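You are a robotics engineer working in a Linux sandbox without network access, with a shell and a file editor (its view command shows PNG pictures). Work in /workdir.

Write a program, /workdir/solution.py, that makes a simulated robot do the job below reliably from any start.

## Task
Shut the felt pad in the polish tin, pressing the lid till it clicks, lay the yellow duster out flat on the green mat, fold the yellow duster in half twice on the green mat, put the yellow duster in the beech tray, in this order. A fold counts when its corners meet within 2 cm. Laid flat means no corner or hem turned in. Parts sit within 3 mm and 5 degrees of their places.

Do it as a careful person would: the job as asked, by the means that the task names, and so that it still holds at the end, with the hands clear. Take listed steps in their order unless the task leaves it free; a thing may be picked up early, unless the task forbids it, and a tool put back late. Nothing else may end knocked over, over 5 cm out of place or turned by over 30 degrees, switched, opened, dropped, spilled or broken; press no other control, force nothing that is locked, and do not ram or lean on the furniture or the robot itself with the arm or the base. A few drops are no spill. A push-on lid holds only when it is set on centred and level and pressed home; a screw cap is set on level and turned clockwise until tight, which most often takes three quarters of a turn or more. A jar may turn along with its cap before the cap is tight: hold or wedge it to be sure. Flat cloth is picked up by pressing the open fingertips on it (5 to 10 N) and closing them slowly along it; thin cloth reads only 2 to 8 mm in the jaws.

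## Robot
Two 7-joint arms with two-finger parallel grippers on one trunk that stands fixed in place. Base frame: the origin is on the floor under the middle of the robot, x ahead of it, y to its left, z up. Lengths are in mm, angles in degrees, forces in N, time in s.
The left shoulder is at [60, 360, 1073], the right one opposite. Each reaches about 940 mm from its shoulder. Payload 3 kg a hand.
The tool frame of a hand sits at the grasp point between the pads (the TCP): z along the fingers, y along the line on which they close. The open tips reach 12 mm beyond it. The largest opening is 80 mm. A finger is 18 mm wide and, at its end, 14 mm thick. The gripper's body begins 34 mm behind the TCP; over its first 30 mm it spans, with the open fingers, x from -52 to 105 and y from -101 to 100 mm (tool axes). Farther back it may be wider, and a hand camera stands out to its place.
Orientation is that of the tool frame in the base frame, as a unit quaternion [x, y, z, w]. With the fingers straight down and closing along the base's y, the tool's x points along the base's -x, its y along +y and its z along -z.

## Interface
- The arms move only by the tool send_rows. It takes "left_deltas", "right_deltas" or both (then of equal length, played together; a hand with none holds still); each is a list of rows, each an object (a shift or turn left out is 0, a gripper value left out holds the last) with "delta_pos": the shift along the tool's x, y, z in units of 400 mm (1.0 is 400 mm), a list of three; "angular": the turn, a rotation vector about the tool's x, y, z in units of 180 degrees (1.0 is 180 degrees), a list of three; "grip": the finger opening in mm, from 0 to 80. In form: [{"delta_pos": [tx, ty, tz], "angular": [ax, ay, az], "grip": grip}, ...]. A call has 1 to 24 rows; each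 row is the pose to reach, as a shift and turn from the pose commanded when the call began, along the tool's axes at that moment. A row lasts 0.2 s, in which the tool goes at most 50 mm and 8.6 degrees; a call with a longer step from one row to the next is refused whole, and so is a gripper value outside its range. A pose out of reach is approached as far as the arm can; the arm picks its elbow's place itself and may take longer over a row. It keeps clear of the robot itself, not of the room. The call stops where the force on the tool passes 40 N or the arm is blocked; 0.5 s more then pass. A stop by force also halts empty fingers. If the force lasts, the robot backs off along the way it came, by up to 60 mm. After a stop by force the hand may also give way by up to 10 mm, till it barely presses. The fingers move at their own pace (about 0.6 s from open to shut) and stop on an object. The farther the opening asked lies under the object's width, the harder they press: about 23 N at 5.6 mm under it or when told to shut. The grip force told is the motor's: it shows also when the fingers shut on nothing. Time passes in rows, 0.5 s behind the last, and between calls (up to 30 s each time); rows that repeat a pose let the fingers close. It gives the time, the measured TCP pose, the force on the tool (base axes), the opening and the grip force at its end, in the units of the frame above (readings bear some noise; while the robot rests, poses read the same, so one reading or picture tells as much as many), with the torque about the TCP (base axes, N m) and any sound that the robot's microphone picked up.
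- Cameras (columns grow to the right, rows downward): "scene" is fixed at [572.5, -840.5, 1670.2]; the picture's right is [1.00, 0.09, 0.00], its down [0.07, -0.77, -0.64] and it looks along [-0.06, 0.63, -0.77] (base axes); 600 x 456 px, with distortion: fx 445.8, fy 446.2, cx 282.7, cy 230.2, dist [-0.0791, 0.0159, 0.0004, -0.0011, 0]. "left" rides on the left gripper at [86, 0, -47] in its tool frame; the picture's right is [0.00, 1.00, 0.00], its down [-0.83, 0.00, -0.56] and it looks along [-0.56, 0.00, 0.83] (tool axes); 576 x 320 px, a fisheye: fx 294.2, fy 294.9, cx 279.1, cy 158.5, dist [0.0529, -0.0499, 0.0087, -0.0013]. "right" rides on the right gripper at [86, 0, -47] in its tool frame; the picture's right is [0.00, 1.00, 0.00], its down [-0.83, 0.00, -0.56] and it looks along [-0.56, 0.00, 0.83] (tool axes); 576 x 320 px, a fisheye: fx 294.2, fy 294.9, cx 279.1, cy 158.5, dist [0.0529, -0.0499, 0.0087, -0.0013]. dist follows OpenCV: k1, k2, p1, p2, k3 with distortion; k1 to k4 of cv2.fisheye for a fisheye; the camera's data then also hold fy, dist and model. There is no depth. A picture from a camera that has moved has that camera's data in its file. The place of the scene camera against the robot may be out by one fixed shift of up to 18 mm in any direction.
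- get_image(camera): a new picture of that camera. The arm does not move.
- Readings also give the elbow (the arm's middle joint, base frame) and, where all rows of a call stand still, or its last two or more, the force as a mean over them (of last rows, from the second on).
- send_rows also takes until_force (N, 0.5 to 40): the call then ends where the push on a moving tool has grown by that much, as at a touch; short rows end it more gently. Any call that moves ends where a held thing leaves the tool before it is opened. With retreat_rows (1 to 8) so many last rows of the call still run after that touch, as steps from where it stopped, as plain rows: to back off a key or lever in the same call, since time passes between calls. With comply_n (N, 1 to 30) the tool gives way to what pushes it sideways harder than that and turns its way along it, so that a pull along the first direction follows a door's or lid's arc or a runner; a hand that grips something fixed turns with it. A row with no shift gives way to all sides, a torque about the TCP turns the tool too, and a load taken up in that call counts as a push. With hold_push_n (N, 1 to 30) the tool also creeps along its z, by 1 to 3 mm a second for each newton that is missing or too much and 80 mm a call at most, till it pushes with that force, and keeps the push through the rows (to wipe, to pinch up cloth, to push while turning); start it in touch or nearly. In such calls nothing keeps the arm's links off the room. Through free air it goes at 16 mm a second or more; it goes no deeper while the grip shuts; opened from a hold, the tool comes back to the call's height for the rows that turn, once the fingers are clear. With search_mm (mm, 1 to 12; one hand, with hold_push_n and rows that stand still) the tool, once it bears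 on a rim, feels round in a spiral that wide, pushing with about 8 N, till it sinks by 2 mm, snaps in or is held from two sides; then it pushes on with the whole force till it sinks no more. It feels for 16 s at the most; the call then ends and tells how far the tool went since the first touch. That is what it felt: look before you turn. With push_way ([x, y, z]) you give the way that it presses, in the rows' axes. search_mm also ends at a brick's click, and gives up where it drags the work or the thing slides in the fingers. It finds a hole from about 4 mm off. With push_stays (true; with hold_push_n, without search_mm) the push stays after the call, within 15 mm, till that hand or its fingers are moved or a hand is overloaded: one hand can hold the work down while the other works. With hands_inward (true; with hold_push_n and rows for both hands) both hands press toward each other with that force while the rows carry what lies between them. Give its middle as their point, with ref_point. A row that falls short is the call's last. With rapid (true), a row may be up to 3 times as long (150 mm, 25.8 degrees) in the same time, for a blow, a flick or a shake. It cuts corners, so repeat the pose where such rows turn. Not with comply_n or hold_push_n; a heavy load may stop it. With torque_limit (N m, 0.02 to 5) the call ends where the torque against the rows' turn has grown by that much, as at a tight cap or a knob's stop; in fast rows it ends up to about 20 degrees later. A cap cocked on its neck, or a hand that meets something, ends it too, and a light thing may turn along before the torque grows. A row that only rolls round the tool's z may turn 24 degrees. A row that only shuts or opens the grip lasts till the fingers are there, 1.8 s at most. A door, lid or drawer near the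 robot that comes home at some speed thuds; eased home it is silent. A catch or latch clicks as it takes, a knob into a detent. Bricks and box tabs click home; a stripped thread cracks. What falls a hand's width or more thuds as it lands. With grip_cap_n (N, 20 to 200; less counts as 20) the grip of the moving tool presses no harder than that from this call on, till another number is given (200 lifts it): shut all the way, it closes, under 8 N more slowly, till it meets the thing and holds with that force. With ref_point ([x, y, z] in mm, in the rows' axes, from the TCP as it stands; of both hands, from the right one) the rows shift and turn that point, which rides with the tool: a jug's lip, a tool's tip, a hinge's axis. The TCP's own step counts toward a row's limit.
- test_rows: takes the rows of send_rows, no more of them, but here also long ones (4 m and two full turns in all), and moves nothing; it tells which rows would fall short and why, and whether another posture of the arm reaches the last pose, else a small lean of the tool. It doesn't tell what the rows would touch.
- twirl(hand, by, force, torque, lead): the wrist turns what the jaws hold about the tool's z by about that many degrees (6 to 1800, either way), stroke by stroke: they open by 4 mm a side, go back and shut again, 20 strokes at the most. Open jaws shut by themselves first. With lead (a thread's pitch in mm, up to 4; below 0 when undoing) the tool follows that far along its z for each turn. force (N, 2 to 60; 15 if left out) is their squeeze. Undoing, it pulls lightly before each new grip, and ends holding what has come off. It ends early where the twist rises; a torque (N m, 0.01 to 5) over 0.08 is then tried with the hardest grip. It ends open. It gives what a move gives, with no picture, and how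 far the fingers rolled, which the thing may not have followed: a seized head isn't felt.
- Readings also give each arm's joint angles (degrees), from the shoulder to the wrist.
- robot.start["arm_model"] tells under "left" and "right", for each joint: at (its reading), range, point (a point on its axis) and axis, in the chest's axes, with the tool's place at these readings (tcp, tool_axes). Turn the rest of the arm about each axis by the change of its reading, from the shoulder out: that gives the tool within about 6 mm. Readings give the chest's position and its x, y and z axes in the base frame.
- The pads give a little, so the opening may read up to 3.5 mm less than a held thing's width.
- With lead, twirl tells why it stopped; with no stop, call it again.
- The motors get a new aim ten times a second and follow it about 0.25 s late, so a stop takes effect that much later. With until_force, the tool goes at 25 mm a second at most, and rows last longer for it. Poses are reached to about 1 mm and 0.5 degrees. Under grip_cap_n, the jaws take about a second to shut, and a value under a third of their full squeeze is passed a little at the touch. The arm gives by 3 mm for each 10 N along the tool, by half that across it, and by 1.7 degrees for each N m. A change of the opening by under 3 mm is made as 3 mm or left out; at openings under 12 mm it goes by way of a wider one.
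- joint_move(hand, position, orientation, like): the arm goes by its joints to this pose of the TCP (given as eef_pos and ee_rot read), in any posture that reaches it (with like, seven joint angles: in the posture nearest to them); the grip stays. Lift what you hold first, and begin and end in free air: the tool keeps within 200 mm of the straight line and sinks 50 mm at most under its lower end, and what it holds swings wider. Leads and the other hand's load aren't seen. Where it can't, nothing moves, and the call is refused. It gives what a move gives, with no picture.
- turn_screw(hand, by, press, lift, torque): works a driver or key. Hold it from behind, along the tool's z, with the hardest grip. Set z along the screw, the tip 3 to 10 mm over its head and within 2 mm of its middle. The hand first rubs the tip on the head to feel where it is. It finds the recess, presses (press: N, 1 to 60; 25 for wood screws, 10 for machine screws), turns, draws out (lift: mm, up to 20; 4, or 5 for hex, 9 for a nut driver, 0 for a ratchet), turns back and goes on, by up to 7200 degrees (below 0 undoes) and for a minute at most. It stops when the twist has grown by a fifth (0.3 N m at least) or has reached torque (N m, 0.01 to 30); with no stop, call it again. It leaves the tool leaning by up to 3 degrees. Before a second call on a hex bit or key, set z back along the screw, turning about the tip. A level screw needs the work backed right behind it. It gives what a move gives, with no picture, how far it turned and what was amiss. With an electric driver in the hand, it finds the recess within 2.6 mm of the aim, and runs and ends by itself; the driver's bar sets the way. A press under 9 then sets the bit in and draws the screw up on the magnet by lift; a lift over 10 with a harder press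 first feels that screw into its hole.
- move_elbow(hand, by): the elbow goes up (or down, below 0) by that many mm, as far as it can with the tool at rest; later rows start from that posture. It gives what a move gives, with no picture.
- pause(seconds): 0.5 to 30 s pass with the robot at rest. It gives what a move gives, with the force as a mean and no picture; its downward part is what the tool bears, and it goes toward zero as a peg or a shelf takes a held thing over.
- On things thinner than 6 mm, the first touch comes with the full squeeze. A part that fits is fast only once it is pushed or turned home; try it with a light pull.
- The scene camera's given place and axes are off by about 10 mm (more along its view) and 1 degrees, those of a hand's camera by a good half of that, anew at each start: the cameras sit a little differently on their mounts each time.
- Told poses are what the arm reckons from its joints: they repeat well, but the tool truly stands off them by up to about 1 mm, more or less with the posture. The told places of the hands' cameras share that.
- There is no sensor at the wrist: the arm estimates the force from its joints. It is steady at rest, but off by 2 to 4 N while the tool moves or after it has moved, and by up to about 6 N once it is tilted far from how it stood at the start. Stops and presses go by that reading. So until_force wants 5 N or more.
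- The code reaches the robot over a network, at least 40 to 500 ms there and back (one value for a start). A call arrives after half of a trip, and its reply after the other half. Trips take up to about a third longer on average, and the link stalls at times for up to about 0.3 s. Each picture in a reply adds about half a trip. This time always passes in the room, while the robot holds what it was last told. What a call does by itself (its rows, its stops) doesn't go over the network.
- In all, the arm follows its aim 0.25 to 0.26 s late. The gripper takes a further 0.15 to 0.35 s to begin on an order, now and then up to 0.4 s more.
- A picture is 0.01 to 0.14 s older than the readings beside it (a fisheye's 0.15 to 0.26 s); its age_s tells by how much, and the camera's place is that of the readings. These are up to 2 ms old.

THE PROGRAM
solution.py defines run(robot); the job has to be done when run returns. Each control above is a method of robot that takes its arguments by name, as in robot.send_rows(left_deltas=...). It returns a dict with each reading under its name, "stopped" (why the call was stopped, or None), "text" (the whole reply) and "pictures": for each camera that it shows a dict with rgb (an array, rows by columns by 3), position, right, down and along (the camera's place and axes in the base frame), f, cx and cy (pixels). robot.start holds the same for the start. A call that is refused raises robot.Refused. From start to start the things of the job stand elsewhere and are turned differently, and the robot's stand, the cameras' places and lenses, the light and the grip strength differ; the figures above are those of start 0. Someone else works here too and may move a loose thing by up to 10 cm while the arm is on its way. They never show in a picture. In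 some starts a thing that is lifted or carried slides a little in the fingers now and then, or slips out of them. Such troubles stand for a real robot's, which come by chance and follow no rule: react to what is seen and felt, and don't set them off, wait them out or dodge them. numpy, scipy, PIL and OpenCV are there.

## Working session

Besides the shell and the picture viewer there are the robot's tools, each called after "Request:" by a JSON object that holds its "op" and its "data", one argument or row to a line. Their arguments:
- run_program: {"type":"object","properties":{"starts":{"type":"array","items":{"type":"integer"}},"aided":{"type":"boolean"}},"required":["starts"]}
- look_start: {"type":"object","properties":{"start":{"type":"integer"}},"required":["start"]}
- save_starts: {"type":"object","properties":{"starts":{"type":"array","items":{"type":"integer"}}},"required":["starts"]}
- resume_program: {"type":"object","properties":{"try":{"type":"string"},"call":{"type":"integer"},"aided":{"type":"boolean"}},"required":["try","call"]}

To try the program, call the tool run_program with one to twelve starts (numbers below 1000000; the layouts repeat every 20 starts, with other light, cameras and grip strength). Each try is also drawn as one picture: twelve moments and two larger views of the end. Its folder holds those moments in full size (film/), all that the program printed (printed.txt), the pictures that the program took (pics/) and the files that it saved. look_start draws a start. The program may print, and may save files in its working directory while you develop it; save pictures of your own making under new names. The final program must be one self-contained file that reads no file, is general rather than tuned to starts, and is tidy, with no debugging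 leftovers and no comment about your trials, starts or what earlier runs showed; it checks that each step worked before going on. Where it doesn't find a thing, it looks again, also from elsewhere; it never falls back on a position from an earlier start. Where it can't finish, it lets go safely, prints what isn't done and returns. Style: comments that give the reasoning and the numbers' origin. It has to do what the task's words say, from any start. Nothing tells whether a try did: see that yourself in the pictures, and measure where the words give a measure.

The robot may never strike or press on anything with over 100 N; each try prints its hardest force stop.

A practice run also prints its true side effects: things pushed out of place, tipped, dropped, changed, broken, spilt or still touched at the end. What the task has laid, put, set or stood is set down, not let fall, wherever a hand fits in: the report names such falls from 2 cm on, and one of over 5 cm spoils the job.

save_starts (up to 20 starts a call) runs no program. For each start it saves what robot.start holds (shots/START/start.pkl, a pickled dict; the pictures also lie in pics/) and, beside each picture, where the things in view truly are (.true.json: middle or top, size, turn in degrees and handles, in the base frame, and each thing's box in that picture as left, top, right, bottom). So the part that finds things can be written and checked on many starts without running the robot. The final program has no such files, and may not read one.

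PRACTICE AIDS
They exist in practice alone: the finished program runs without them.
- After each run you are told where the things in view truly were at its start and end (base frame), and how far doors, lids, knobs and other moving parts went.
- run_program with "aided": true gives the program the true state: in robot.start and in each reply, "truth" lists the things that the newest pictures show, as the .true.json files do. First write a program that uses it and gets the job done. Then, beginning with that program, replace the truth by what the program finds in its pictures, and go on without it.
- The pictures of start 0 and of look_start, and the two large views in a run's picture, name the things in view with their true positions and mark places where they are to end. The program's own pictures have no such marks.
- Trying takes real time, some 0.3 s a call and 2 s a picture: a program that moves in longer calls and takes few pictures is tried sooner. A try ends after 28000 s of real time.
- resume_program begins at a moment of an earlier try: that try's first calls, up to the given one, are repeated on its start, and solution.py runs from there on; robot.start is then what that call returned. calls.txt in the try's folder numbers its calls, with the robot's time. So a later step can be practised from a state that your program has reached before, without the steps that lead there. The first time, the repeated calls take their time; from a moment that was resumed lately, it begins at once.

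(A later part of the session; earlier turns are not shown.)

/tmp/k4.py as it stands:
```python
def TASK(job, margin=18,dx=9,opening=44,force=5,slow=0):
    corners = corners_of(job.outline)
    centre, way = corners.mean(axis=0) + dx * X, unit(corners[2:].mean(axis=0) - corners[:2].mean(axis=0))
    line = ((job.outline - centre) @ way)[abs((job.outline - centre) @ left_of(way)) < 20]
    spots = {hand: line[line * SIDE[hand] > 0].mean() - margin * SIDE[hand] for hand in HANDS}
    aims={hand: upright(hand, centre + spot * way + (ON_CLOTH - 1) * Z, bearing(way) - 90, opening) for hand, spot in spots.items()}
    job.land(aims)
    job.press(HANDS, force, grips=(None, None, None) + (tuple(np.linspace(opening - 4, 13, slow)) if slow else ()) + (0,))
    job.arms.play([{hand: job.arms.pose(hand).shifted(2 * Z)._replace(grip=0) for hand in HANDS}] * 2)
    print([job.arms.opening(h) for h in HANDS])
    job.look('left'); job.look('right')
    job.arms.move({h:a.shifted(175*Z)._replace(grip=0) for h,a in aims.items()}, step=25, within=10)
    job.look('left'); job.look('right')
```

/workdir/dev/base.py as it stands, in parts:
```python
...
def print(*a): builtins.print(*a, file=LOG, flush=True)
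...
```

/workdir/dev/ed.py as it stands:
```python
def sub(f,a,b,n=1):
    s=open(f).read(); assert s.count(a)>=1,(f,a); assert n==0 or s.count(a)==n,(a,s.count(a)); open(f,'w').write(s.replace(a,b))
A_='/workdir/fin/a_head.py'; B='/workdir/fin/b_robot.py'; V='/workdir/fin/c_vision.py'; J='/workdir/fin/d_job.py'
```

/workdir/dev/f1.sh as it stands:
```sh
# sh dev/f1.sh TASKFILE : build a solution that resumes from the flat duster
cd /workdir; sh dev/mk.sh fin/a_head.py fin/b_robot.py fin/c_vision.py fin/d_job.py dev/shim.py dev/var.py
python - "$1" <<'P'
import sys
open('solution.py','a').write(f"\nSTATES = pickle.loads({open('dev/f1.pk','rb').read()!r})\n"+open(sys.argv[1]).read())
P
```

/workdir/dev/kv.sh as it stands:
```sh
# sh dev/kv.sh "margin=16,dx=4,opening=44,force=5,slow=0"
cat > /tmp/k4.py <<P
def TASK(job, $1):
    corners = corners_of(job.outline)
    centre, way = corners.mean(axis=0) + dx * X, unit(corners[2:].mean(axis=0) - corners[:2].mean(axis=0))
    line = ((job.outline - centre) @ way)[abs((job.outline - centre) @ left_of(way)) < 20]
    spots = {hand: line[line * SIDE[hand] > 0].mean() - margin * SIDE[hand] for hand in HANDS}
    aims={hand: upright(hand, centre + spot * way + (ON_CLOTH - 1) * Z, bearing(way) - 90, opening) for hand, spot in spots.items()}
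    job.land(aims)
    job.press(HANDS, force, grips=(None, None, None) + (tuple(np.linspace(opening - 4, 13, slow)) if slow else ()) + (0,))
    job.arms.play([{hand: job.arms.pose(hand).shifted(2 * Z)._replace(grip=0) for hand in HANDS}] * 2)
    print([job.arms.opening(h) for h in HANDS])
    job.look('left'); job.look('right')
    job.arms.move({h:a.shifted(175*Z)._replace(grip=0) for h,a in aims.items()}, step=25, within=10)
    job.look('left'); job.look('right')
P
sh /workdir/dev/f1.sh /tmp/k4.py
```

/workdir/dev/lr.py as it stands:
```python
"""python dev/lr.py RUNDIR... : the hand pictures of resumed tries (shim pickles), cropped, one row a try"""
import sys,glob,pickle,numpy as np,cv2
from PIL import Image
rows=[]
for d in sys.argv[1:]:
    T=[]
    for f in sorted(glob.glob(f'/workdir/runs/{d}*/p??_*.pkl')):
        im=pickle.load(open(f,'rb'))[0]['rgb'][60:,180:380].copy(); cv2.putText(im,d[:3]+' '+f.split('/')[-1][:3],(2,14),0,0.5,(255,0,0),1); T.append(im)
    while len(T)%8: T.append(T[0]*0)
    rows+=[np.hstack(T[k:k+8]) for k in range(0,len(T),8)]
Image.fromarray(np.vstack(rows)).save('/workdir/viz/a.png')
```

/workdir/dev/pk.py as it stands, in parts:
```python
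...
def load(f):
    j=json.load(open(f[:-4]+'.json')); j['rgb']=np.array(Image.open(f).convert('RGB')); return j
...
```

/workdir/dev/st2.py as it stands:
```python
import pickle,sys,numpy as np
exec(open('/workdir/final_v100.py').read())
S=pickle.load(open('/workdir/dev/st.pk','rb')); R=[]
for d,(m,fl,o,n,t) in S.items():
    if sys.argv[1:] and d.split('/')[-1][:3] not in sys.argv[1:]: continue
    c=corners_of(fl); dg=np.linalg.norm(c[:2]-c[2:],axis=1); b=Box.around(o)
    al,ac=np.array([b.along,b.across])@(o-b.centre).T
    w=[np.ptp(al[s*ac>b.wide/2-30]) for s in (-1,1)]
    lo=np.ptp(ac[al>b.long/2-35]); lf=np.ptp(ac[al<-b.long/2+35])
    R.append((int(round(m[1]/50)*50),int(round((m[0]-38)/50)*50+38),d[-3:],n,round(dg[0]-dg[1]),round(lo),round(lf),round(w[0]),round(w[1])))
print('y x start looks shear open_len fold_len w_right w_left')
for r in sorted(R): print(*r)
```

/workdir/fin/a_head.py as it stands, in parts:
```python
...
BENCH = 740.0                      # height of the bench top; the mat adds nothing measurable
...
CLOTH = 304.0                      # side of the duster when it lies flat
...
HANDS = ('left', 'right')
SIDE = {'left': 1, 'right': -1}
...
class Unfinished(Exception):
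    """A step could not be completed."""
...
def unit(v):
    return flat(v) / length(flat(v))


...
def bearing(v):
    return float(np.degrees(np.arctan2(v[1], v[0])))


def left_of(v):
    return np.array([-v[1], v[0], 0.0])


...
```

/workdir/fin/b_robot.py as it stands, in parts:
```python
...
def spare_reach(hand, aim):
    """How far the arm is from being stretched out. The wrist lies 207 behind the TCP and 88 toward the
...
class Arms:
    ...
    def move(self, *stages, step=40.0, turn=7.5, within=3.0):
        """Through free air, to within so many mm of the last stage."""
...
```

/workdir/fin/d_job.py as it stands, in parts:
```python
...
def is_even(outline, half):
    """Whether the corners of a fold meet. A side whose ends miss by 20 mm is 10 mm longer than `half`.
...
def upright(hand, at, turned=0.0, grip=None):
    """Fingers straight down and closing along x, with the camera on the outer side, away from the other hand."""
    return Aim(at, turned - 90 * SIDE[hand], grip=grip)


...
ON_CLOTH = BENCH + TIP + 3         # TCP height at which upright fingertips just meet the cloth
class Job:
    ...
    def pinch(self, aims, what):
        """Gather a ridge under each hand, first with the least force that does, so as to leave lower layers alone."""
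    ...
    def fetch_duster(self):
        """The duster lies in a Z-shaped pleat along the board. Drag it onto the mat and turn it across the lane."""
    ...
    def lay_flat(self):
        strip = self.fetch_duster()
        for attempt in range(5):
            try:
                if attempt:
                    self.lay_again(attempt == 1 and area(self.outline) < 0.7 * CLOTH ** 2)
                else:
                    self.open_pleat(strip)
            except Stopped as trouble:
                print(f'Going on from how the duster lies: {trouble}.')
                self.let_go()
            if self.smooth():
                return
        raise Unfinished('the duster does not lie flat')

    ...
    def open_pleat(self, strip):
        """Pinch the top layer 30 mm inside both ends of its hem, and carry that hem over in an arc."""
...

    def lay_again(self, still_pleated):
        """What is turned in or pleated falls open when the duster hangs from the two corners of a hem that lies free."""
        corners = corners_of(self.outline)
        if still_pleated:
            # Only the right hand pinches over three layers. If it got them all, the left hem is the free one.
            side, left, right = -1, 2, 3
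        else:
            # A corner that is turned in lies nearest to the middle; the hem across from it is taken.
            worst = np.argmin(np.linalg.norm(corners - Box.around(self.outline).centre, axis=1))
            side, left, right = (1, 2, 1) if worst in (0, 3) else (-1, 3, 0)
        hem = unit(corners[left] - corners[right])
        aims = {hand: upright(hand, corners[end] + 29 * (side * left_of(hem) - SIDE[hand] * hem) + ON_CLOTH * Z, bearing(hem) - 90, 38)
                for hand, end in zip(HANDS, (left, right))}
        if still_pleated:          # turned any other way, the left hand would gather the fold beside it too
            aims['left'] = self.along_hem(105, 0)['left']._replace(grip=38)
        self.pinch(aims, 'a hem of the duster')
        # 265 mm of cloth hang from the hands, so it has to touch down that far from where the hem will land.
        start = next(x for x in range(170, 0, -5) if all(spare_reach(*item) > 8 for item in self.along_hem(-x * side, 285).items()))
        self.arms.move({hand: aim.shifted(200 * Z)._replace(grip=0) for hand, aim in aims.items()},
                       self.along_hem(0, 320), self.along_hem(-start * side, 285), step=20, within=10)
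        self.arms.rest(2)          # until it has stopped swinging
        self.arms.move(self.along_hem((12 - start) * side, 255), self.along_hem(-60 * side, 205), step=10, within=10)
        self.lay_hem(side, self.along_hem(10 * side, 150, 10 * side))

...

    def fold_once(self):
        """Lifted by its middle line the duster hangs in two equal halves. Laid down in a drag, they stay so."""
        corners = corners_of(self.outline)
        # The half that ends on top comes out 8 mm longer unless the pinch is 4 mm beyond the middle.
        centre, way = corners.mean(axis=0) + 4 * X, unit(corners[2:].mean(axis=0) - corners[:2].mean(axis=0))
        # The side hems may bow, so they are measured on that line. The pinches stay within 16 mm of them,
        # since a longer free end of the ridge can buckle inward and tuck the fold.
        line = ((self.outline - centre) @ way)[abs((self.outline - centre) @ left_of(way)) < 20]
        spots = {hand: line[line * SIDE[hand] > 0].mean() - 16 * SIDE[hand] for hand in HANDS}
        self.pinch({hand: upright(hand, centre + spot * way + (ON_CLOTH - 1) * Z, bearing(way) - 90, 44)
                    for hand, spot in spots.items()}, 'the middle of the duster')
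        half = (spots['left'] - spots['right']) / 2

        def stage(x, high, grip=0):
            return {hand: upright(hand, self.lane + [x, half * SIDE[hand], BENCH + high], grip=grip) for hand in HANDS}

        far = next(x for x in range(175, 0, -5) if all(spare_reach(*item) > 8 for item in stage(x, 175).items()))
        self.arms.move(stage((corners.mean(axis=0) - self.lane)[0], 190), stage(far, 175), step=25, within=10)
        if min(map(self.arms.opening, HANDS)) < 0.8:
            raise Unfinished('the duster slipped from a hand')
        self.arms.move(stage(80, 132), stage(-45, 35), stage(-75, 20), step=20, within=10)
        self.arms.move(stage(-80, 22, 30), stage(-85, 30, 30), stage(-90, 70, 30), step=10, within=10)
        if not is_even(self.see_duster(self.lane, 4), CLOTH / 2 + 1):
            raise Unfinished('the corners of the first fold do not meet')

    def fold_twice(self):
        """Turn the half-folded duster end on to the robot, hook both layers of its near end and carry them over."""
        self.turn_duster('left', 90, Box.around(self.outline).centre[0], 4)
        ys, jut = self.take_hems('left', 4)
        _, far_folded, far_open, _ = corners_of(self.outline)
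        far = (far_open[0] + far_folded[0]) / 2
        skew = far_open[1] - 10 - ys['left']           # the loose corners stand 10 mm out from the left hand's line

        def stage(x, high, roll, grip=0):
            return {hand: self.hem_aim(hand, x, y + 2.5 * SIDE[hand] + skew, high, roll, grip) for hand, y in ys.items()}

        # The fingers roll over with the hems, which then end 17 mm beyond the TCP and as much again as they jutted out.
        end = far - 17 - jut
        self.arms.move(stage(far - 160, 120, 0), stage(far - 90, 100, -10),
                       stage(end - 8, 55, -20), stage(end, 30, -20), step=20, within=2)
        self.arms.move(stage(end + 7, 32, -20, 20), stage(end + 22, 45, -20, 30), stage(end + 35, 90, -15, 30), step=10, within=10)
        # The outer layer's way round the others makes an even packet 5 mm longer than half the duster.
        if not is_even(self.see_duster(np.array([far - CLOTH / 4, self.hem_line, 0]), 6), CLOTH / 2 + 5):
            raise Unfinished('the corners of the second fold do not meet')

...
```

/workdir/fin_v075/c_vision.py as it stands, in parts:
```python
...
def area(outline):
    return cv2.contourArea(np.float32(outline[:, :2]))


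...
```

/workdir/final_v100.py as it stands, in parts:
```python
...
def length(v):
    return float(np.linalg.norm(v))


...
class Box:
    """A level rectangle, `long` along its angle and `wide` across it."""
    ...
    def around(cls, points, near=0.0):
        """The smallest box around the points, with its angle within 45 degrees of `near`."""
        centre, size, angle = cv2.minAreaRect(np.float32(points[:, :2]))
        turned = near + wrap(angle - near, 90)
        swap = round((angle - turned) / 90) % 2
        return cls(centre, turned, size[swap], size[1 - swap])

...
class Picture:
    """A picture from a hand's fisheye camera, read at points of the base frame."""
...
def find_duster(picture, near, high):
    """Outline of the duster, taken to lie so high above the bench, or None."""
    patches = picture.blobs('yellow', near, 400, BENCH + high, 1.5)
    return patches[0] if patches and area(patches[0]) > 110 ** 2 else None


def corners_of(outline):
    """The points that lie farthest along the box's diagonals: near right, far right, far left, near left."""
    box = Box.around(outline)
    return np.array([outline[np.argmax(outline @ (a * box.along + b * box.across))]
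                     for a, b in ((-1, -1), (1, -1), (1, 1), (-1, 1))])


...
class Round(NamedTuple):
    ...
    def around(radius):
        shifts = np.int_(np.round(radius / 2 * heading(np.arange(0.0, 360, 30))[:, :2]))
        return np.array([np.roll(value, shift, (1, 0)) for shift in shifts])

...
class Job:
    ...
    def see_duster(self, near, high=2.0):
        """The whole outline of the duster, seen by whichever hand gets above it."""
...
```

Request:
{"op": "resume_program", "data": {
  "try": "102_start397",
  "call": 194
}}

```text
start 397: the program ran to its end; ended at 368 s after 13 calls; force stops 0; side effects: pk cloth is still touched; picture: runs/113_start397/film.png
truly, at the start (base frame, mm): polish tin middle [813.0, -56.0, 760.0], turned 125.0 degrees; felt pad middle [731.0, -190.0, 749.0], turned -73.0 degrees; red tin lid middle [673.0, -357.0, 748.0], turned 119.0 degrees; yellow duster middle [567.0, 391.0, 764.0], its own corners [[447.0, 329.0, 761.0], [397.0, 391.0, 761.0], [690.0, 456.0, 773.0], [740.0, 387.0, 761.0]], 38% lying open; green mat top [588.0, 100.0, 740.0], turned -90.0 degrees; beech tray top [522.0, -141.0, 746.0], turned -108.0 degrees; polished walnut board middle [573.0, 358.0, 750.0], turned -75.0 degrees; beech tray middle [522.0, -141.0, 753.0], turned -108.0 degrees; raised ash panel middle [613.0, 585.0, 808.0], turned -90.0 degrees; oak end rail middle [468.0, 560.0, 750.0], turned -91.0 degrees; raised ash panel middle [683.0, 585.0, 808.0], turned -90.0 degrees; oak double grooved rail middle [468.0, 630.0, 750.0], turned -88.0 degrees
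truly, at the end (base frame, mm): polish tin middle [818.0, -54.0, 760.0], turned 124.0 degrees; red tin lid middle [818.0, -54.0, 778.0], turned 125.0 degrees; yellow duster middle [580.0, 69.0, 848.0], its own corners [[568.0, 234.0, 794.0], [570.0, 219.0, 762.0], [582.0, -92.0, 778.0], [574.0, -74.0, 778.0]], 10% lying open; green mat top [588.0, 100.0, 740.0], turned -90.0 degrees; beech tray top [523.0, -237.0, 746.0], turned -90.0 degrees; polished walnut board middle [574.0, 367.0, 750.0], turned -77.0 degrees; beech tray middle [523.0, -237.0, 753.0], turned -90.0 degrees; raised ash panel middle [613.0, 585.0, 808.0], turned -90.0 degrees; raised ash panel middle [683.0, 585.0, 808.0], turned -90.0 degrees; oak end rail middle [468.0, 560.0, 750.0], turned -91.0 degrees
[2.2, 2.2]
```

```bash
cd /workdir && sh dev/kv.sh "margin=18,dx=-6,opening=44,force=5,slow=0"
```

```text
(no output)
```

Request:
{"op": "resume_program", "data": {
  "try": "102_start397",
  "call": 194
}}

```text
start 397: the program ran to its end; ended at 368 s after 13 calls; force stops 0; side effects: pk cloth is still touched; picture: runs/114_start397/film.png
truly, at the start (base frame, mm): polish tin middle [813.0, -56.0, 760.0], turned 125.0 degrees; felt pad middle [731.0, -190.0, 749.0], turned -73.0 degrees; red tin lid middle [673.0, -357.0, 748.0], turned 119.0 degrees; yellow duster middle [567.0, 391.0, 764.0], its own corners [[447.0, 329.0, 761.0], [397.0, 391.0, 761.0], [690.0, 456.0, 773.0], [740.0, 387.0, 761.0]], 38% lying open; green mat top [588.0, 100.0, 740.0], turned -90.0 degrees; beech tray top [522.0, -141.0, 746.0], turned -108.0 degrees; polished walnut board middle [573.0, 358.0, 750.0], turned -75.0 degrees; beech tray middle [522.0, -141.0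, 753.0], turned -108.0 degrees; raised ash panel middle [613.0, 585.0, 808.0], turned -90.0 degrees; oak end rail middle [468.0, 560.0, 750.0], turned -91.0 degrees; raised ash panel middle [683.0, 585.0, 808.0], turned -90.0 degrees; oak double grooved rail middle [468.0, 630.0, 750.0], turned -88.0 degrees
truly, at the end (base frame, mm): polish tin middle [818.0, -54.0, 760.0], turned 124.0 degrees; red tin lid middle [818.0, -54.0, 778.0], turned 125.0 degrees; yellow duster middle [583.0, 73.0, 853.0], its own corners [[581.0, 239.0, 797.0], [592.0, 224.0, 790.0], [590.0, -83.0, 776.0], [582.0, -70.0, 779.0]], 12% lying open; green mat top [588.0, 100.0, 740.0], turned -90.0 degrees; beech tray top [523.0, -237.0, 746.0], turned -90.0 degrees; polished walnut board middle [574.0, 367.0, 750.0], turned -77.0 degrees; beech tray middle [523.0, -237.0, 753.0], turned -90.0 degrees; raised ash panel middle [613.0, 585.0, 808.0], turned -90.0 degrees; raised ash panel middle [683.0, 585.0, 808.0], turned -90.0 degrees; oak end rail middle [468.0, 560.0, 750.0], turned -91.0 degrees
[2.2, 2.2]
```

```bash
cd /workdir && sh dev/kv.sh "margin=18,dx=1,opening=44,force=5,slow=0"
```

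```text
(no output)
```

Request:
{"op": "resume_program", "data": {
  "try": "102_start397",
  "call": 194
}}

```text
start 397: the program ran to its end; ended at 368 s after 13 calls; force stops 0; side effects: pk cloth is still touched; picture: runs/115_start397/film.png
truly, at the start (base frame, mm): polish tin middle [813.0, -56.0, 760.0], turned 125.0 degrees; felt pad middle [731.0, -190.0, 749.0], turned -73.0 degrees; red tin lid middle [673.0, -357.0, 748.0], turned 119.0 degrees; yellow duster middle [567.0, 391.0, 764.0], its own corners [[447.0, 329.0, 761.0], [397.0, 391.0, 761.0], [690.0, 456.0, 773.0], [740.0, 387.0, 761.0]], 38% lying open; green mat top [588.0, 100.0, 740.0], turned -90.0 degrees; beech tray top [522.0, -141.0, 746.0], turned -108.0 degrees; polished walnut board middle [573.0, 358.0, 750.0], turned -75.0 degrees; beech tray middle [522.0, -141.0, 753.0], turned -108.0 degrees; raised ash panel middle [613.0, 585.0, 808.0], turned -90.0 degrees; oak end rail middle [468.0, 560.0, 750.0], turned -91.0 degrees; raised ash panel middle [683.0, 585.0, 808.0], turned -90.0 degrees; oak double grooved rail middle [468.0, 630.0, 750.0], turned -88.0 degrees
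truly, at the end (base frame, mm): polish tin middle [818.0, -54.0, 760.0], turned 124.0 degrees; red tin lid middle [818.0, -54.0, 778.0], turned 125.0 degrees; yellow duster middle [590.0, 70.0, 849.0], its own corners [[581.0, 228.0, 778.0], [585.0, 227.0, 780.0], [591.0, -84.0, 776.0], [587.0, -81.0, 777.0]], 9% lying open; green mat top [588.0, 100.0, 740.0], turned -90.0 degrees; beech tray top [523.0, -237.0, 746.0], turned -90.0 degrees; polished walnut board middle [574.0, 367.0, 750.0], turned -77.0 degrees; beech tray middle [523.0, -237.0, 753.0], turned -90.0 degrees; raised ash panel middle [613.0, 585.0, 808.0], turned -90.0 degrees; raised ash panel middle [683.0, 585.0, 808.0], turned -90.0 degrees; oak end rail middle [468.0, 560.0, 750.0], turned -91.0 degrees
[2.2, 2.2]
```

```bash
cd /workdir && sh dev/kv.sh "margin=18,dx=9,opening=44,force=5,slow=0"
```

```text
(no output)
```

Request:
{"op": "resume_program", "data": {
  "try": "102_start397",
  "call": 194
}}

```text
start 397: the program ran to its end; ended at 369 s after 13 calls; force stops 0; side effects: pk cloth is still touched; picture: runs/116_start397/film.png
truly, at the start (base frame, mm): polish tin middle [813.0, -56.0, 760.0], turned 125.0 degrees; felt pad middle [731.0, -190.0, 749.0], turned -73.0 degrees; red tin lid middle [673.0, -357.0, 748.0], turned 119.0 degrees; yellow duster middle [567.0, 391.0, 764.0], its own corners [[447.0, 329.0, 761.0], [397.0, 391.0, 761.0], [690.0, 456.0, 773.0], [740.0, 387.0, 761.0]], 38% lying open; green mat top [588.0, 100.0, 740.0], turned -90.0 degrees; beech tray top [522.0, -141.0, 746.0], turned -108.0 degrees; polished walnut board middle [573.0, 358.0, 750.0], turned -75.0 degrees; beech tray middle [522.0, -141.0, 753.0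], turned -108.0 degrees; raised ash panel middle [613.0, 585.0, 808.0], turned -90.0 degrees; oak end rail middle [468.0, 560.0, 750.0], turned -91.0 degrees; raised ash panel middle [683.0, 585.0, 808.0], turned -90.0 degrees; oak double grooved rail middle [468.0, 630.0, 750.0], turned -88.0 degrees
truly, at the end (base frame, mm): polish tin middle [818.0, -54.0, 760.0], turned 124.0 degrees; red tin lid middle [818.0, -54.0, 778.0], turned 125.0 degrees; yellow duster middle [599.0, 72.0, 853.0], its own corners [[608.0, 236.0, 778.0], [628.0, 210.0, 801.0], [608.0, -80.0, 792.0], [597.0, -72.0, 762.0]], 11% lying open; green mat top [588.0, 100.0, 740.0], turned -90.0 degrees; beech tray top [523.0, -237.0, 746.0], turned -90.0 degrees; polished walnut board middle [574.0, 367.0, 750.0], turned -77.0 degrees; beech tray middle [523.0, -237.0, 753.0], turned -90.0 degrees; raised ash panel middle [613.0, 585.0, 808.0], turned -90.0 degrees; raised ash panel middle [683.0, 585.0, 808.0], turned -90.0 degrees; oak end rail middle [468.0, 560.0, 750.0], turned -91.0 degrees
[2.2, 2.2]
```

```bash
cd /workdir && cat > dev/lr4.sh <<'S'
cd /workdir; python dev/lr.py $1 $2 $3 $4 && python - <<'P'
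from PIL import Image
im=Image.open('/workdir/viz/a.png'); w,h=im.size
o=Image.new('RGB',(1600,h//2))
for k in range(4): o.paste(im.crop((0,k*h//4,800,(k+1)*h//4)),((k%2)*800,(k//2)*h//4))
o.save('/workdir/viz/a.png')
P
S
sh dev/lr4.sh 113 114 115 116
```

```text
(no output)
```

View /workdir/viz/a.png

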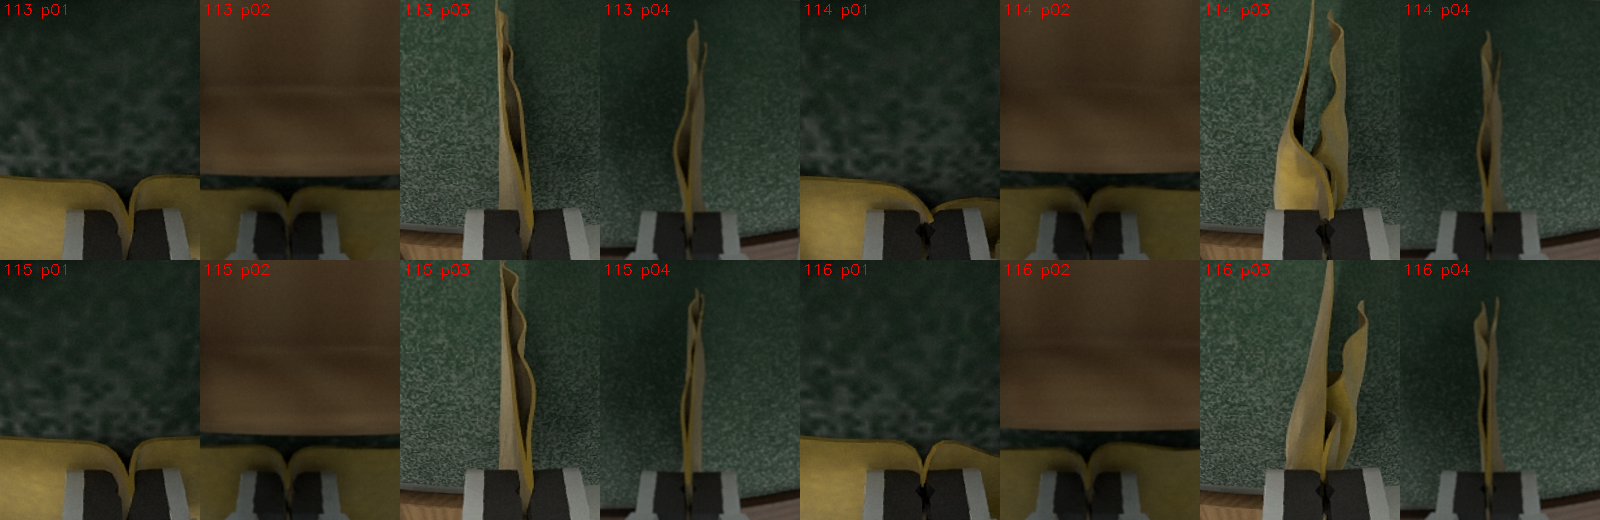

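```bash
cd /workdir && python dev/st2.py | awk 'NR>1{printf "%s:%s,%s,%s,%s  ", $3,$6,$7,$8,$9} END{print ""}'; grep -n "^CLOTH" fin/a_head.py; grep -n "is_even" fin/*.py
```

```text
355:316,317,156,154  375:315,314,156,152  395:314,318,156,153  343:312,316,153,152  346:312,312,156,152  346:317,314,144,152  363:314,316,156,153  366:312,315,156,152  383:315,314,152,155  386:311,314,156,152  344:312,314,154,152  349:314,314,155,152  364:314,315,155,153  369:311,312,156,152  384:314,314,155,153  389:320,314,152,152  340:312,314,155,152  347:314,312,155,153  351:314,315,155,153  360:314,312,155,152  367:315,311,155,153  371:314,317,156,153  380:314,314,155,153  387:314,315,153,153  391:315,314,154,152  353:314,312,155,153  354:314,311,154,150  358:316,314,153,152  373:317,309,156,152  374:314,317,155,153  378:315,317,156,153  393:315,314,154,153  394:312,314,154,150  350:315,312,155,152  361:317,317,156,152  370:314,315,156,153  381:315,312,156,153  390:316,314,156,152  336:317,314,155,153  342:314,314,153,152  356:315,315,154,153  362:315,315,155,152  376:321,316,144,153  382:314,318,156,153  396:315,312,154,152  352:317,316,155,153  372:315,314,155,152  392:314,314,153,152  345:314,310,144,152  348:312,314,156,150  359:312,312,153,152  365:315,315,156,153  368:315,315,156,153  379:316,316,156,152  385:314,314,154,153  388:314,312,153,153  357:317,315,156,152  377:313,314,156,154  397:324,314,138,153  
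23:CLOTH = 304.0                      # side of the duster when it lies flat
fin/d_job.py:64:def is_even(outline, half):
fin/d_job.py:715:        if not is_even(self.see_duster(self.lane, 4), CLOTH / 2 + 1):
fin/d_job.py:735:        if not is_even(self.see_duster(np.array([far - CLOTH / 4, self.hem_line, 0]), 6), CLOTH / 2 + 5):
```

```bash
cd /workdir && python - <<'P'
import pickle,numpy as np
exec(open('/workdir/final_v100.py').read())
S=pickle.load(open('/workdir/dev/st.pk','rb'))
print(sorted((round(Box.around(o).wide),d[-3:]) for d,(m,fl,o,n,t) in S.items()))
P
cat dev/pk.py
```

```text
[(315, '345'), (315, '383'), (316, '354'), (317, '346'), (317, '346'), (317, '349'), (317, '366'), (317, '367'), (317, '369'), (317, '386'), (317, '394'), (318, '344'), (318, '373'), (318, '384'), (318, '385'), (318, '388'), (318, '396'), (319, '347'), (319, '348'), (319, '350'), (319, '353'), (319, '359'), (319, '364'), (319, '374'), (319, '377'), (319, '380'), (319, '387'), (319, '392'), (320, '340'), (320, '343'), (320, '358'), (320, '360'), (320, '363'), (320, '365'), (320, '372'), (320, '381'), (320, '389'), (320, '390'), (320, '393'), (321, '351'), (321, '368'), (321, '370'), (321, '391'), (322, '336'), (322, '342'), (322, '356'), (322, '371'), (322, '375'), (322, '379'), (322, '395'), (323, '352'), (323, '357'), (323, '361'), (323, '362'), (323, '378'), (323, '382'), (324, '355'), (324, '376'), (324, '397')]
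"""python dev/pk.py RUN:START ... : the packet, rectified and enlarged, in each late picture that shows it whole"""
import sys,glob,json,os,cv2,numpy as np
from PIL import Image
exec(open('/workdir/final_v100.py').read())
def load(f):
    j=json.load(open(f[:-4]+'.json')); j['rgb']=np.array(Image.open(f).convert('RGB')); return j
rows=[]
for a in sys.argv[1:]:
    r,s=a.split(':'); d=f'/workdir/runs/{r}_start{s}'
    fs=[f for f in sorted(glob.glob(d+'/pics/*.png')) if not os.path.basename(f).startswith('000')]
    calls=[l.split()[:2] for l in open(d+'/calls.txt') if 'get_image' in l]
    hand=lambda f:f[:-4].split('_')[-1]
    white={hand(f):bench_white(load(f)['rgb']) for f in fs[:2]}
    pics=[(hand(f),Picture(load(f),white[hand(f)],np.zeros(6))) for f in fs[:12]]
    mount,mat,miss=calibrate(pics,find_mat([p for _,p in pics[:2]],550*X,450))
    tiles=[]
    for k in range(30,len(fs)):
        f=fs[k]; j=load(f)
        if j['position'][2]<1050: continue
        p=Picture(j,white[hand(f)],mount[hand(f)])
        o=find_duster(p,flat(j['position'])+0*X,6)
        if o is None or not 0.2<area(o)/CLOTH**2<0.33 or not p.in_plain_view(o+(BENCH+6)*Z): continue
        t=np.uint8(np.clip(np.nan_to_num(p.colour(plane(Box.around(o).centre,110,BENCH+6,1.0)[:220,:220]))*1.3,0,255)).copy()
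        cv2.putText(t,f'{s} c{calls[k][0]}',(2,14),0,0.5,(255,0,0),1); tiles.append(t)
    tiles=tiles[:7]
    while len(tiles)<7: tiles.append(np.zeros((220,220,3),np.uint8))
    rows.append(np.hstack(tiles))
Image.fromarray(np.vstack(rows)).save('/workdir/viz/a.png')
```

```bash
cd /workdir && python - <<'P'
import pickle,numpy as np
exec(open('/workdir/final_v100.py').read())
S=pickle.load(open('/workdir/dev/st.pk','rb'))
def ol(o): c=corners_of(o); return round(length(c[2]-c[1]))
print(sorted((ol(o),d[-3:]) for d,(m,fl,o,n,t) in S.items()))
for r in ('106_start397','107_start389'):
    p,_=pickle.load(open(f'runs/{r}/p01_fold_once-see_duster.pkl','rb')); s=pickle.load(open(f'runs/{r}/s01.pk','rb'))
    h='left' if '397' in r else 'right'
    o=find_duster(Picture(p,s['white'][h],s['mount'][h]),s['lane'],4); print(r,ol(o))
P
```

```text
[(308, '342'), (308, '353'), (308, '377'), (308, '378'), (308, '392'), (308, '393'), (308, '394'), (309, '336'), (309, '344'), (309, '345'), (309, '348'), (309, '357'), (309, '359'), (309, '361'), (309, '370'), (309, '372'), (309, '385'), (309, '386'), (309, '395'), (310, '347'), (310, '366'), (311, '340'), (311, '343'), (311, '346'), (311, '351'), (311, '352'), (311, '354'), (311, '355'), (311, '358'), (311, '360'), (311, '363'), (311, '364'), (311, '365'), (311, '368'), (311, '369'), (311, '371'), (311, '373'), (311, '374'), (311, '379'), (311, '380'), (311, '384'), (311, '387'), (311, '388'), (311, '396'), (312, '349'), (312, '350'), (312, '356'), (312, '362'), (312, '367'), (312, '375'), (312, '381'), (312, '382'), (312, '383'), (312, '391'), (314, '390'), (315, '346'), (316, '376'), (318, '389'), (321, '397')]
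106_start397 304
107_start389 308
```

```bash
cd /workdir && python - <<'P'
exec(open('/workdir/dev/ed.py').read())
s=open(J).read()
a=s.index("    def fold_once(self):"); b=s.index("    def fold_twice(self):")
s=s[:a]+'''    def fold_once(self):
        for attempt in range(3):
            if attempt:
                print('The first fold is uneven: opening it out again.')
                self.flatten(lambda: self.lay_again('folded'), 'folded')
            self.fold_by_middle()
            outline = self.see_duster(self.lane, 4)
            # The open side is 10 mm longer than the duster when the hems cover each other, and more by any stagger.
            box = Box.around(outline)
            open_side = outline[(outline - box.centre) @ box.along > box.long / 2 - 35]
            if is_even(outline, CLOTH / 2 + 1) and np.ptp(open_side @ box.across) < CLOTH + 17:
                return
        raise Unfinished('the corners of the first fold do not meet')

    def fold_by_middle(self):
        """Lifted by its middle line the duster hangs in two equal halves. Laid down in a drag, they stay so."""
        corners = corners_of(self.outline)
        centre, way = corners.mean(axis=0), unit(corners[2:].mean(axis=0) - corners[:2].mean(axis=0))
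        # The side hems bow, so they are measured on that line; the pinches stay 18 mm inside them.
        line = ((self.outline - centre) @ way)[abs((self.outline - centre) @ left_of(way)) < 20]
        spots = {hand: line[line * SIDE[hand] > 0].mean() - 18 * SIDE[hand] for hand in HANDS}
        # The cloth creases cleanly within 6 mm of its middle thread, whose ends lie 3 mm askew of the corners' middle.
        self.pinch({hand: upright(hand, centre + spot * way + 3 * SIDE[hand] * X + (ON_CLOTH - 1) * Z, bearing(way) - 90, 44)
                    for hand, spot in spots.items()}, 'the middle of the duster')
        half = (spots['left'] - spots['right']) / 2

        def stage(x, high, grip=0):
            return {hand: upright(hand, self.lane + [x, half * SIDE[hand], BENCH + high], grip=grip) for hand in HANDS}

        far = next(x for x in range(175, 0, -5) if all(spare_reach(*item) > 8 for item in stage(x, 175).items()))
        self.arms.move(stage((centre - self.lane)[0], 190), stage(far, 175), step=25, within=10)
        if min(map(self.arms.opening, HANDS)) < 0.8:
            raise Unfinished('the duster slipped from a hand')
        self.arms.move(stage(80, 132), stage(-45, 35), stage(-75, 20), step=20, within=10)
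        self.arms.move(stage(-80, 22, 30), stage(-85, 30, 30), stage(-90, 70, 30), step=10, within=10)

'''+s[b:]
open(J,'w').write(s)
sub(J,'''        strip = self.fetch_duster()
        for attempt in range(5):
            try:
                if attempt:
                    self.lay_again(attempt == 1 and area(self.outline) < 0.7 * CLOTH ** 2)
                else:
                    self.open_pleat(strip)
''','''        strip = self.fetch_duster()
        self.flatten(lambda: self.open_pleat(strip), 'pleated')

    def flatten(self, open_out, shape):
        """Open the pleated or folded duster out, and lay it afresh until it can be smoothed."""
        for attempt in range(5):
            try:
                if attempt:
                    self.lay_again(shape if attempt == 1 and area(self.outline) < 0.7 * CLOTH ** 2 else 'turned in')
                else:
                    open_out()
''')
sub(J,'''    def lay_again(self, still_pleated):
        """What is turned in or pleated falls open when the duster hangs from the two corners of a hem that lies free."""
        corners = corners_of(self.outline)
        if still_pleated:
            # Only the right hand pinches over three layers. If it got them all, the left hem is the free one.
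            side, left, right = -1, 2, 3
        else:
''','''    def lay_again(self, shape):
        """What is pleated, folded or turned in falls open when the duster hangs from the two corners of a hem that lies free."""
        corners = corners_of(self.outline)
        if shape == 'pleated':
            # Only the right hand pinches over three layers. If it got them all, the left hem is the free one.
            side, left, right = -1, 2, 3
        elif shape == 'folded':
            side, left, right = 1, 2, 1
        else:
''')
sub(J,"        if still_pleated:          # turned any","        if shape == 'pleated':     # turned any")
P
cat > /tmp/k5.py <<'P'
def TASK(job):
    def show():
        o=job.see_duster(job.lane,4); b=Box.around(o); al,ac=np.array([b.along,b.across])@(o-b.centre).T
        print([round(np.ptp(al[s*ac>b.wide/2-30])) for s in (-1,1)], round(np.ptp(ac[al>b.long/2-35])), round(np.ptp(ac[al<-b.long/2+35])), b.centre-job.lane, round(b.angle,1))
    job.fold_by_middle(); show()
    job.flatten(lambda: job.lay_again('folded'), 'folded')
    job.fold_by_middle(); show()
P
sh dev/f1.sh /tmp/k5.py
```

```text
(no output)
```

Request:
{"op": "resume_program", "data": {
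  "try": "102_start397",
  "call": 194
}}

```text
start 397: the program ran to its end; ended at 530 s after 80 calls; force stops 0; side effects: none; picture: runs/117_start397/film.png
truly, at the start (base frame, mm): polish tin middle [813.0, -56.0, 760.0], turned 125.0 degrees; felt pad middle [731.0, -190.0, 749.0], turned -73.0 degrees; red tin lid middle [673.0, -357.0, 748.0], turned 119.0 degrees; yellow duster middle [567.0, 391.0, 764.0], its own corners [[447.0, 329.0, 761.0], [397.0, 391.0, 761.0], [690.0, 456.0, 773.0], [740.0, 387.0, 761.0]], 38% lying open; green mat top [588.0, 100.0, 740.0], turned -90.0 degrees; beech tray top [522.0, -141.0, 746.0], turned -108.0 degrees; polished walnut board middle [573.0, 358.0, 750.0], turned -75.0 degrees; beech tray middle [522.0, -141.0, 753.0], turned -108.0 degrees; raised ash panel middle [613.0, 585.0, 808.0], turned -90.0 degrees; oak end rail middle [468.0, 560.0, 750.0], turned -91.0 degrees; raised ash panel middle [683.0, 585.0, 808.0], turned -90.0 degrees; oak double grooved rail middle [468.0, 630.0, 750.0], turned -88.0 degrees
truly, at the end (base frame, mm): polish tin middle [818.0, -54.0, 760.0], turned 124.0 degrees; red tin lid middle [818.0, -54.0, 778.0], turned 125.0 degrees; yellow duster middle [574.0, 76.0, 743.0], its own corners [[645.0, 235.0, 741.0], [647.0, 236.0, 743.0], [650.0, -77.0, 743.0], [644.0, -76.0, 741.0]], 52% lying open; green mat top [588.0, 100.0, 740.0], turned -90.0 degrees; beech tray top [523.0, -237.0, 746.0], turned -90.0 degrees; beech tray middle [523.0, -237.0, 753.0], turned -90.0 degrees
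[157, 152] 314 317 [-13.3   3.3   0. ] 1.8
[156, 150] 314 314 [-10.4   3.5   0. ] -0.3
```

Request:
{"op": "resume_program", "data": {
  "try": "102_start389",
  "call": 200
}}

```text
start 389: the program ran to its end; ended at 409 s after 57 calls; force stops 0; side effects: none; picture: runs/118_start389/film.png
truly, at the start (base frame, mm): polish tin middle [825.0, -203.0, 760.0], turned 124.0 degrees; felt pad middle [878.0, -327.0, 749.0], turned 42.0 degrees; red tin lid middle [808.0, -504.0, 748.0], turned -78.0 degrees; yellow duster middle [567.0, 180.0, 759.0], its own corners [[451.0, 122.0, 741.0], [397.0, 184.0, 741.0], [690.0, 242.0, 772.0], [739.0, 171.0, 761.0]], 37% lying open; green mat top [588.0, -100.0, 740.0], turned -90.0 degrees; beech tray top [521.0, -360.0, 746.0], turned -72.0 degrees; beech tray middle [521.0, -360.0, 753.0], turned -72.0 degrees; polished walnut board middle [701.0, 149.0, 750.0], turned -95.0 degrees; raised ash panel middle [613.0, 385.0, 808.0], turned -90.0 degrees; raised ash panel middle [683.0, 385.0, 808.0], turned -90.0 degrees; oak end rail middle [468.0, 360.0, 750.0], turned -91.0 degrees
truly, at the end (base frame, mm): polish tin middle [824.0, -202.0, 760.0], turned 124.0 degrees; red tin lid middle [824.0, -202.0, 778.0], turned -75.0 degrees; yellow duster middle [573.0, -121.0, 743.0], its own corners [[641.0, 38.0, 741.0], [641.0, 40.0, 742.0], [651.0, -271.0, 744.0], [645.0, -272.0, 741.0]], 51% lying open; green mat top [588.0, -100.0, 740.0], turned -90.0 degrees; beech tray top [520.0, -434.0, 746.0], turned -90.0 degrees; raised ash panel middle [613.0, 385.0, 808.0], turned -90.0 degrees; oak end rail middle [468.0, 360.0, 750.0], turned -91.0 degrees; oak double grooved rail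 middle [468.0, 430.0, 750.0], turned -88.0 degrees; raised ash panel middle [683.0, 385.0, 808.0], turned -90.0 degrees; oak end rail middle [468.0, 500.0, 750.0], turned -85.0 degrees; polished walnut board middle [701.0, 149.0, 750.0], turned -95.0 degrees
[154, 152] 310 315 [-15.2   3.5   0. ] 0.0
[153, 150] 312 314 [-12.7   6.    0. ] 0.9
```

```bash
cd /workdir && grep PIC runs/117_start397/log.txt | cut -c1-60 | tr '\n' ';'; grep -o "lay_again/pinch.*" runs/117_start397/log.txt | sed 's/q\[[^]]*\]//g' | cut -c1-160; python - <<'P'
import glob,pickle,numpy as np,cv2
from PIL import Image
T=[pickle.load(open(f,'rb'))[0]['rgb'][:,110:450] for r in ('117','118') for f in sorted(glob.glob(f'runs/{r}*/p??_*.pkl'))]
while len(T)%5: T.append(T[0]*0)
Image.fromarray(np.vstack([np.hstack(T[k:k+5]) for k in range(0,len(T),5)])).resize((1275,240*len(T)//5)).save('viz/a.png')
P
sh dev/mk.sh fin/a_head.py fin/b_robot.py fin/c_vision.py fin/d_job.py; cp solution.py final_v119.py
```

```text
#13 PIC p01_show-see_duster left None;#33 PIC p02_smooth-see_duster left None;#44 PIC p03_smooth-see_duster left None;#56 PIC p04_smooth-see_duster left None;#67 PIC p05_smooth-see_duster left None;#80 PIC p06_show-see_duster left None;lay_again/pinch n=2  l [610.9, 207.5, 755.5] F[0, 2, 1] o2.5  r [623.7, -43.0, 754.6] F[1, 0, 2] o2.5    
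```

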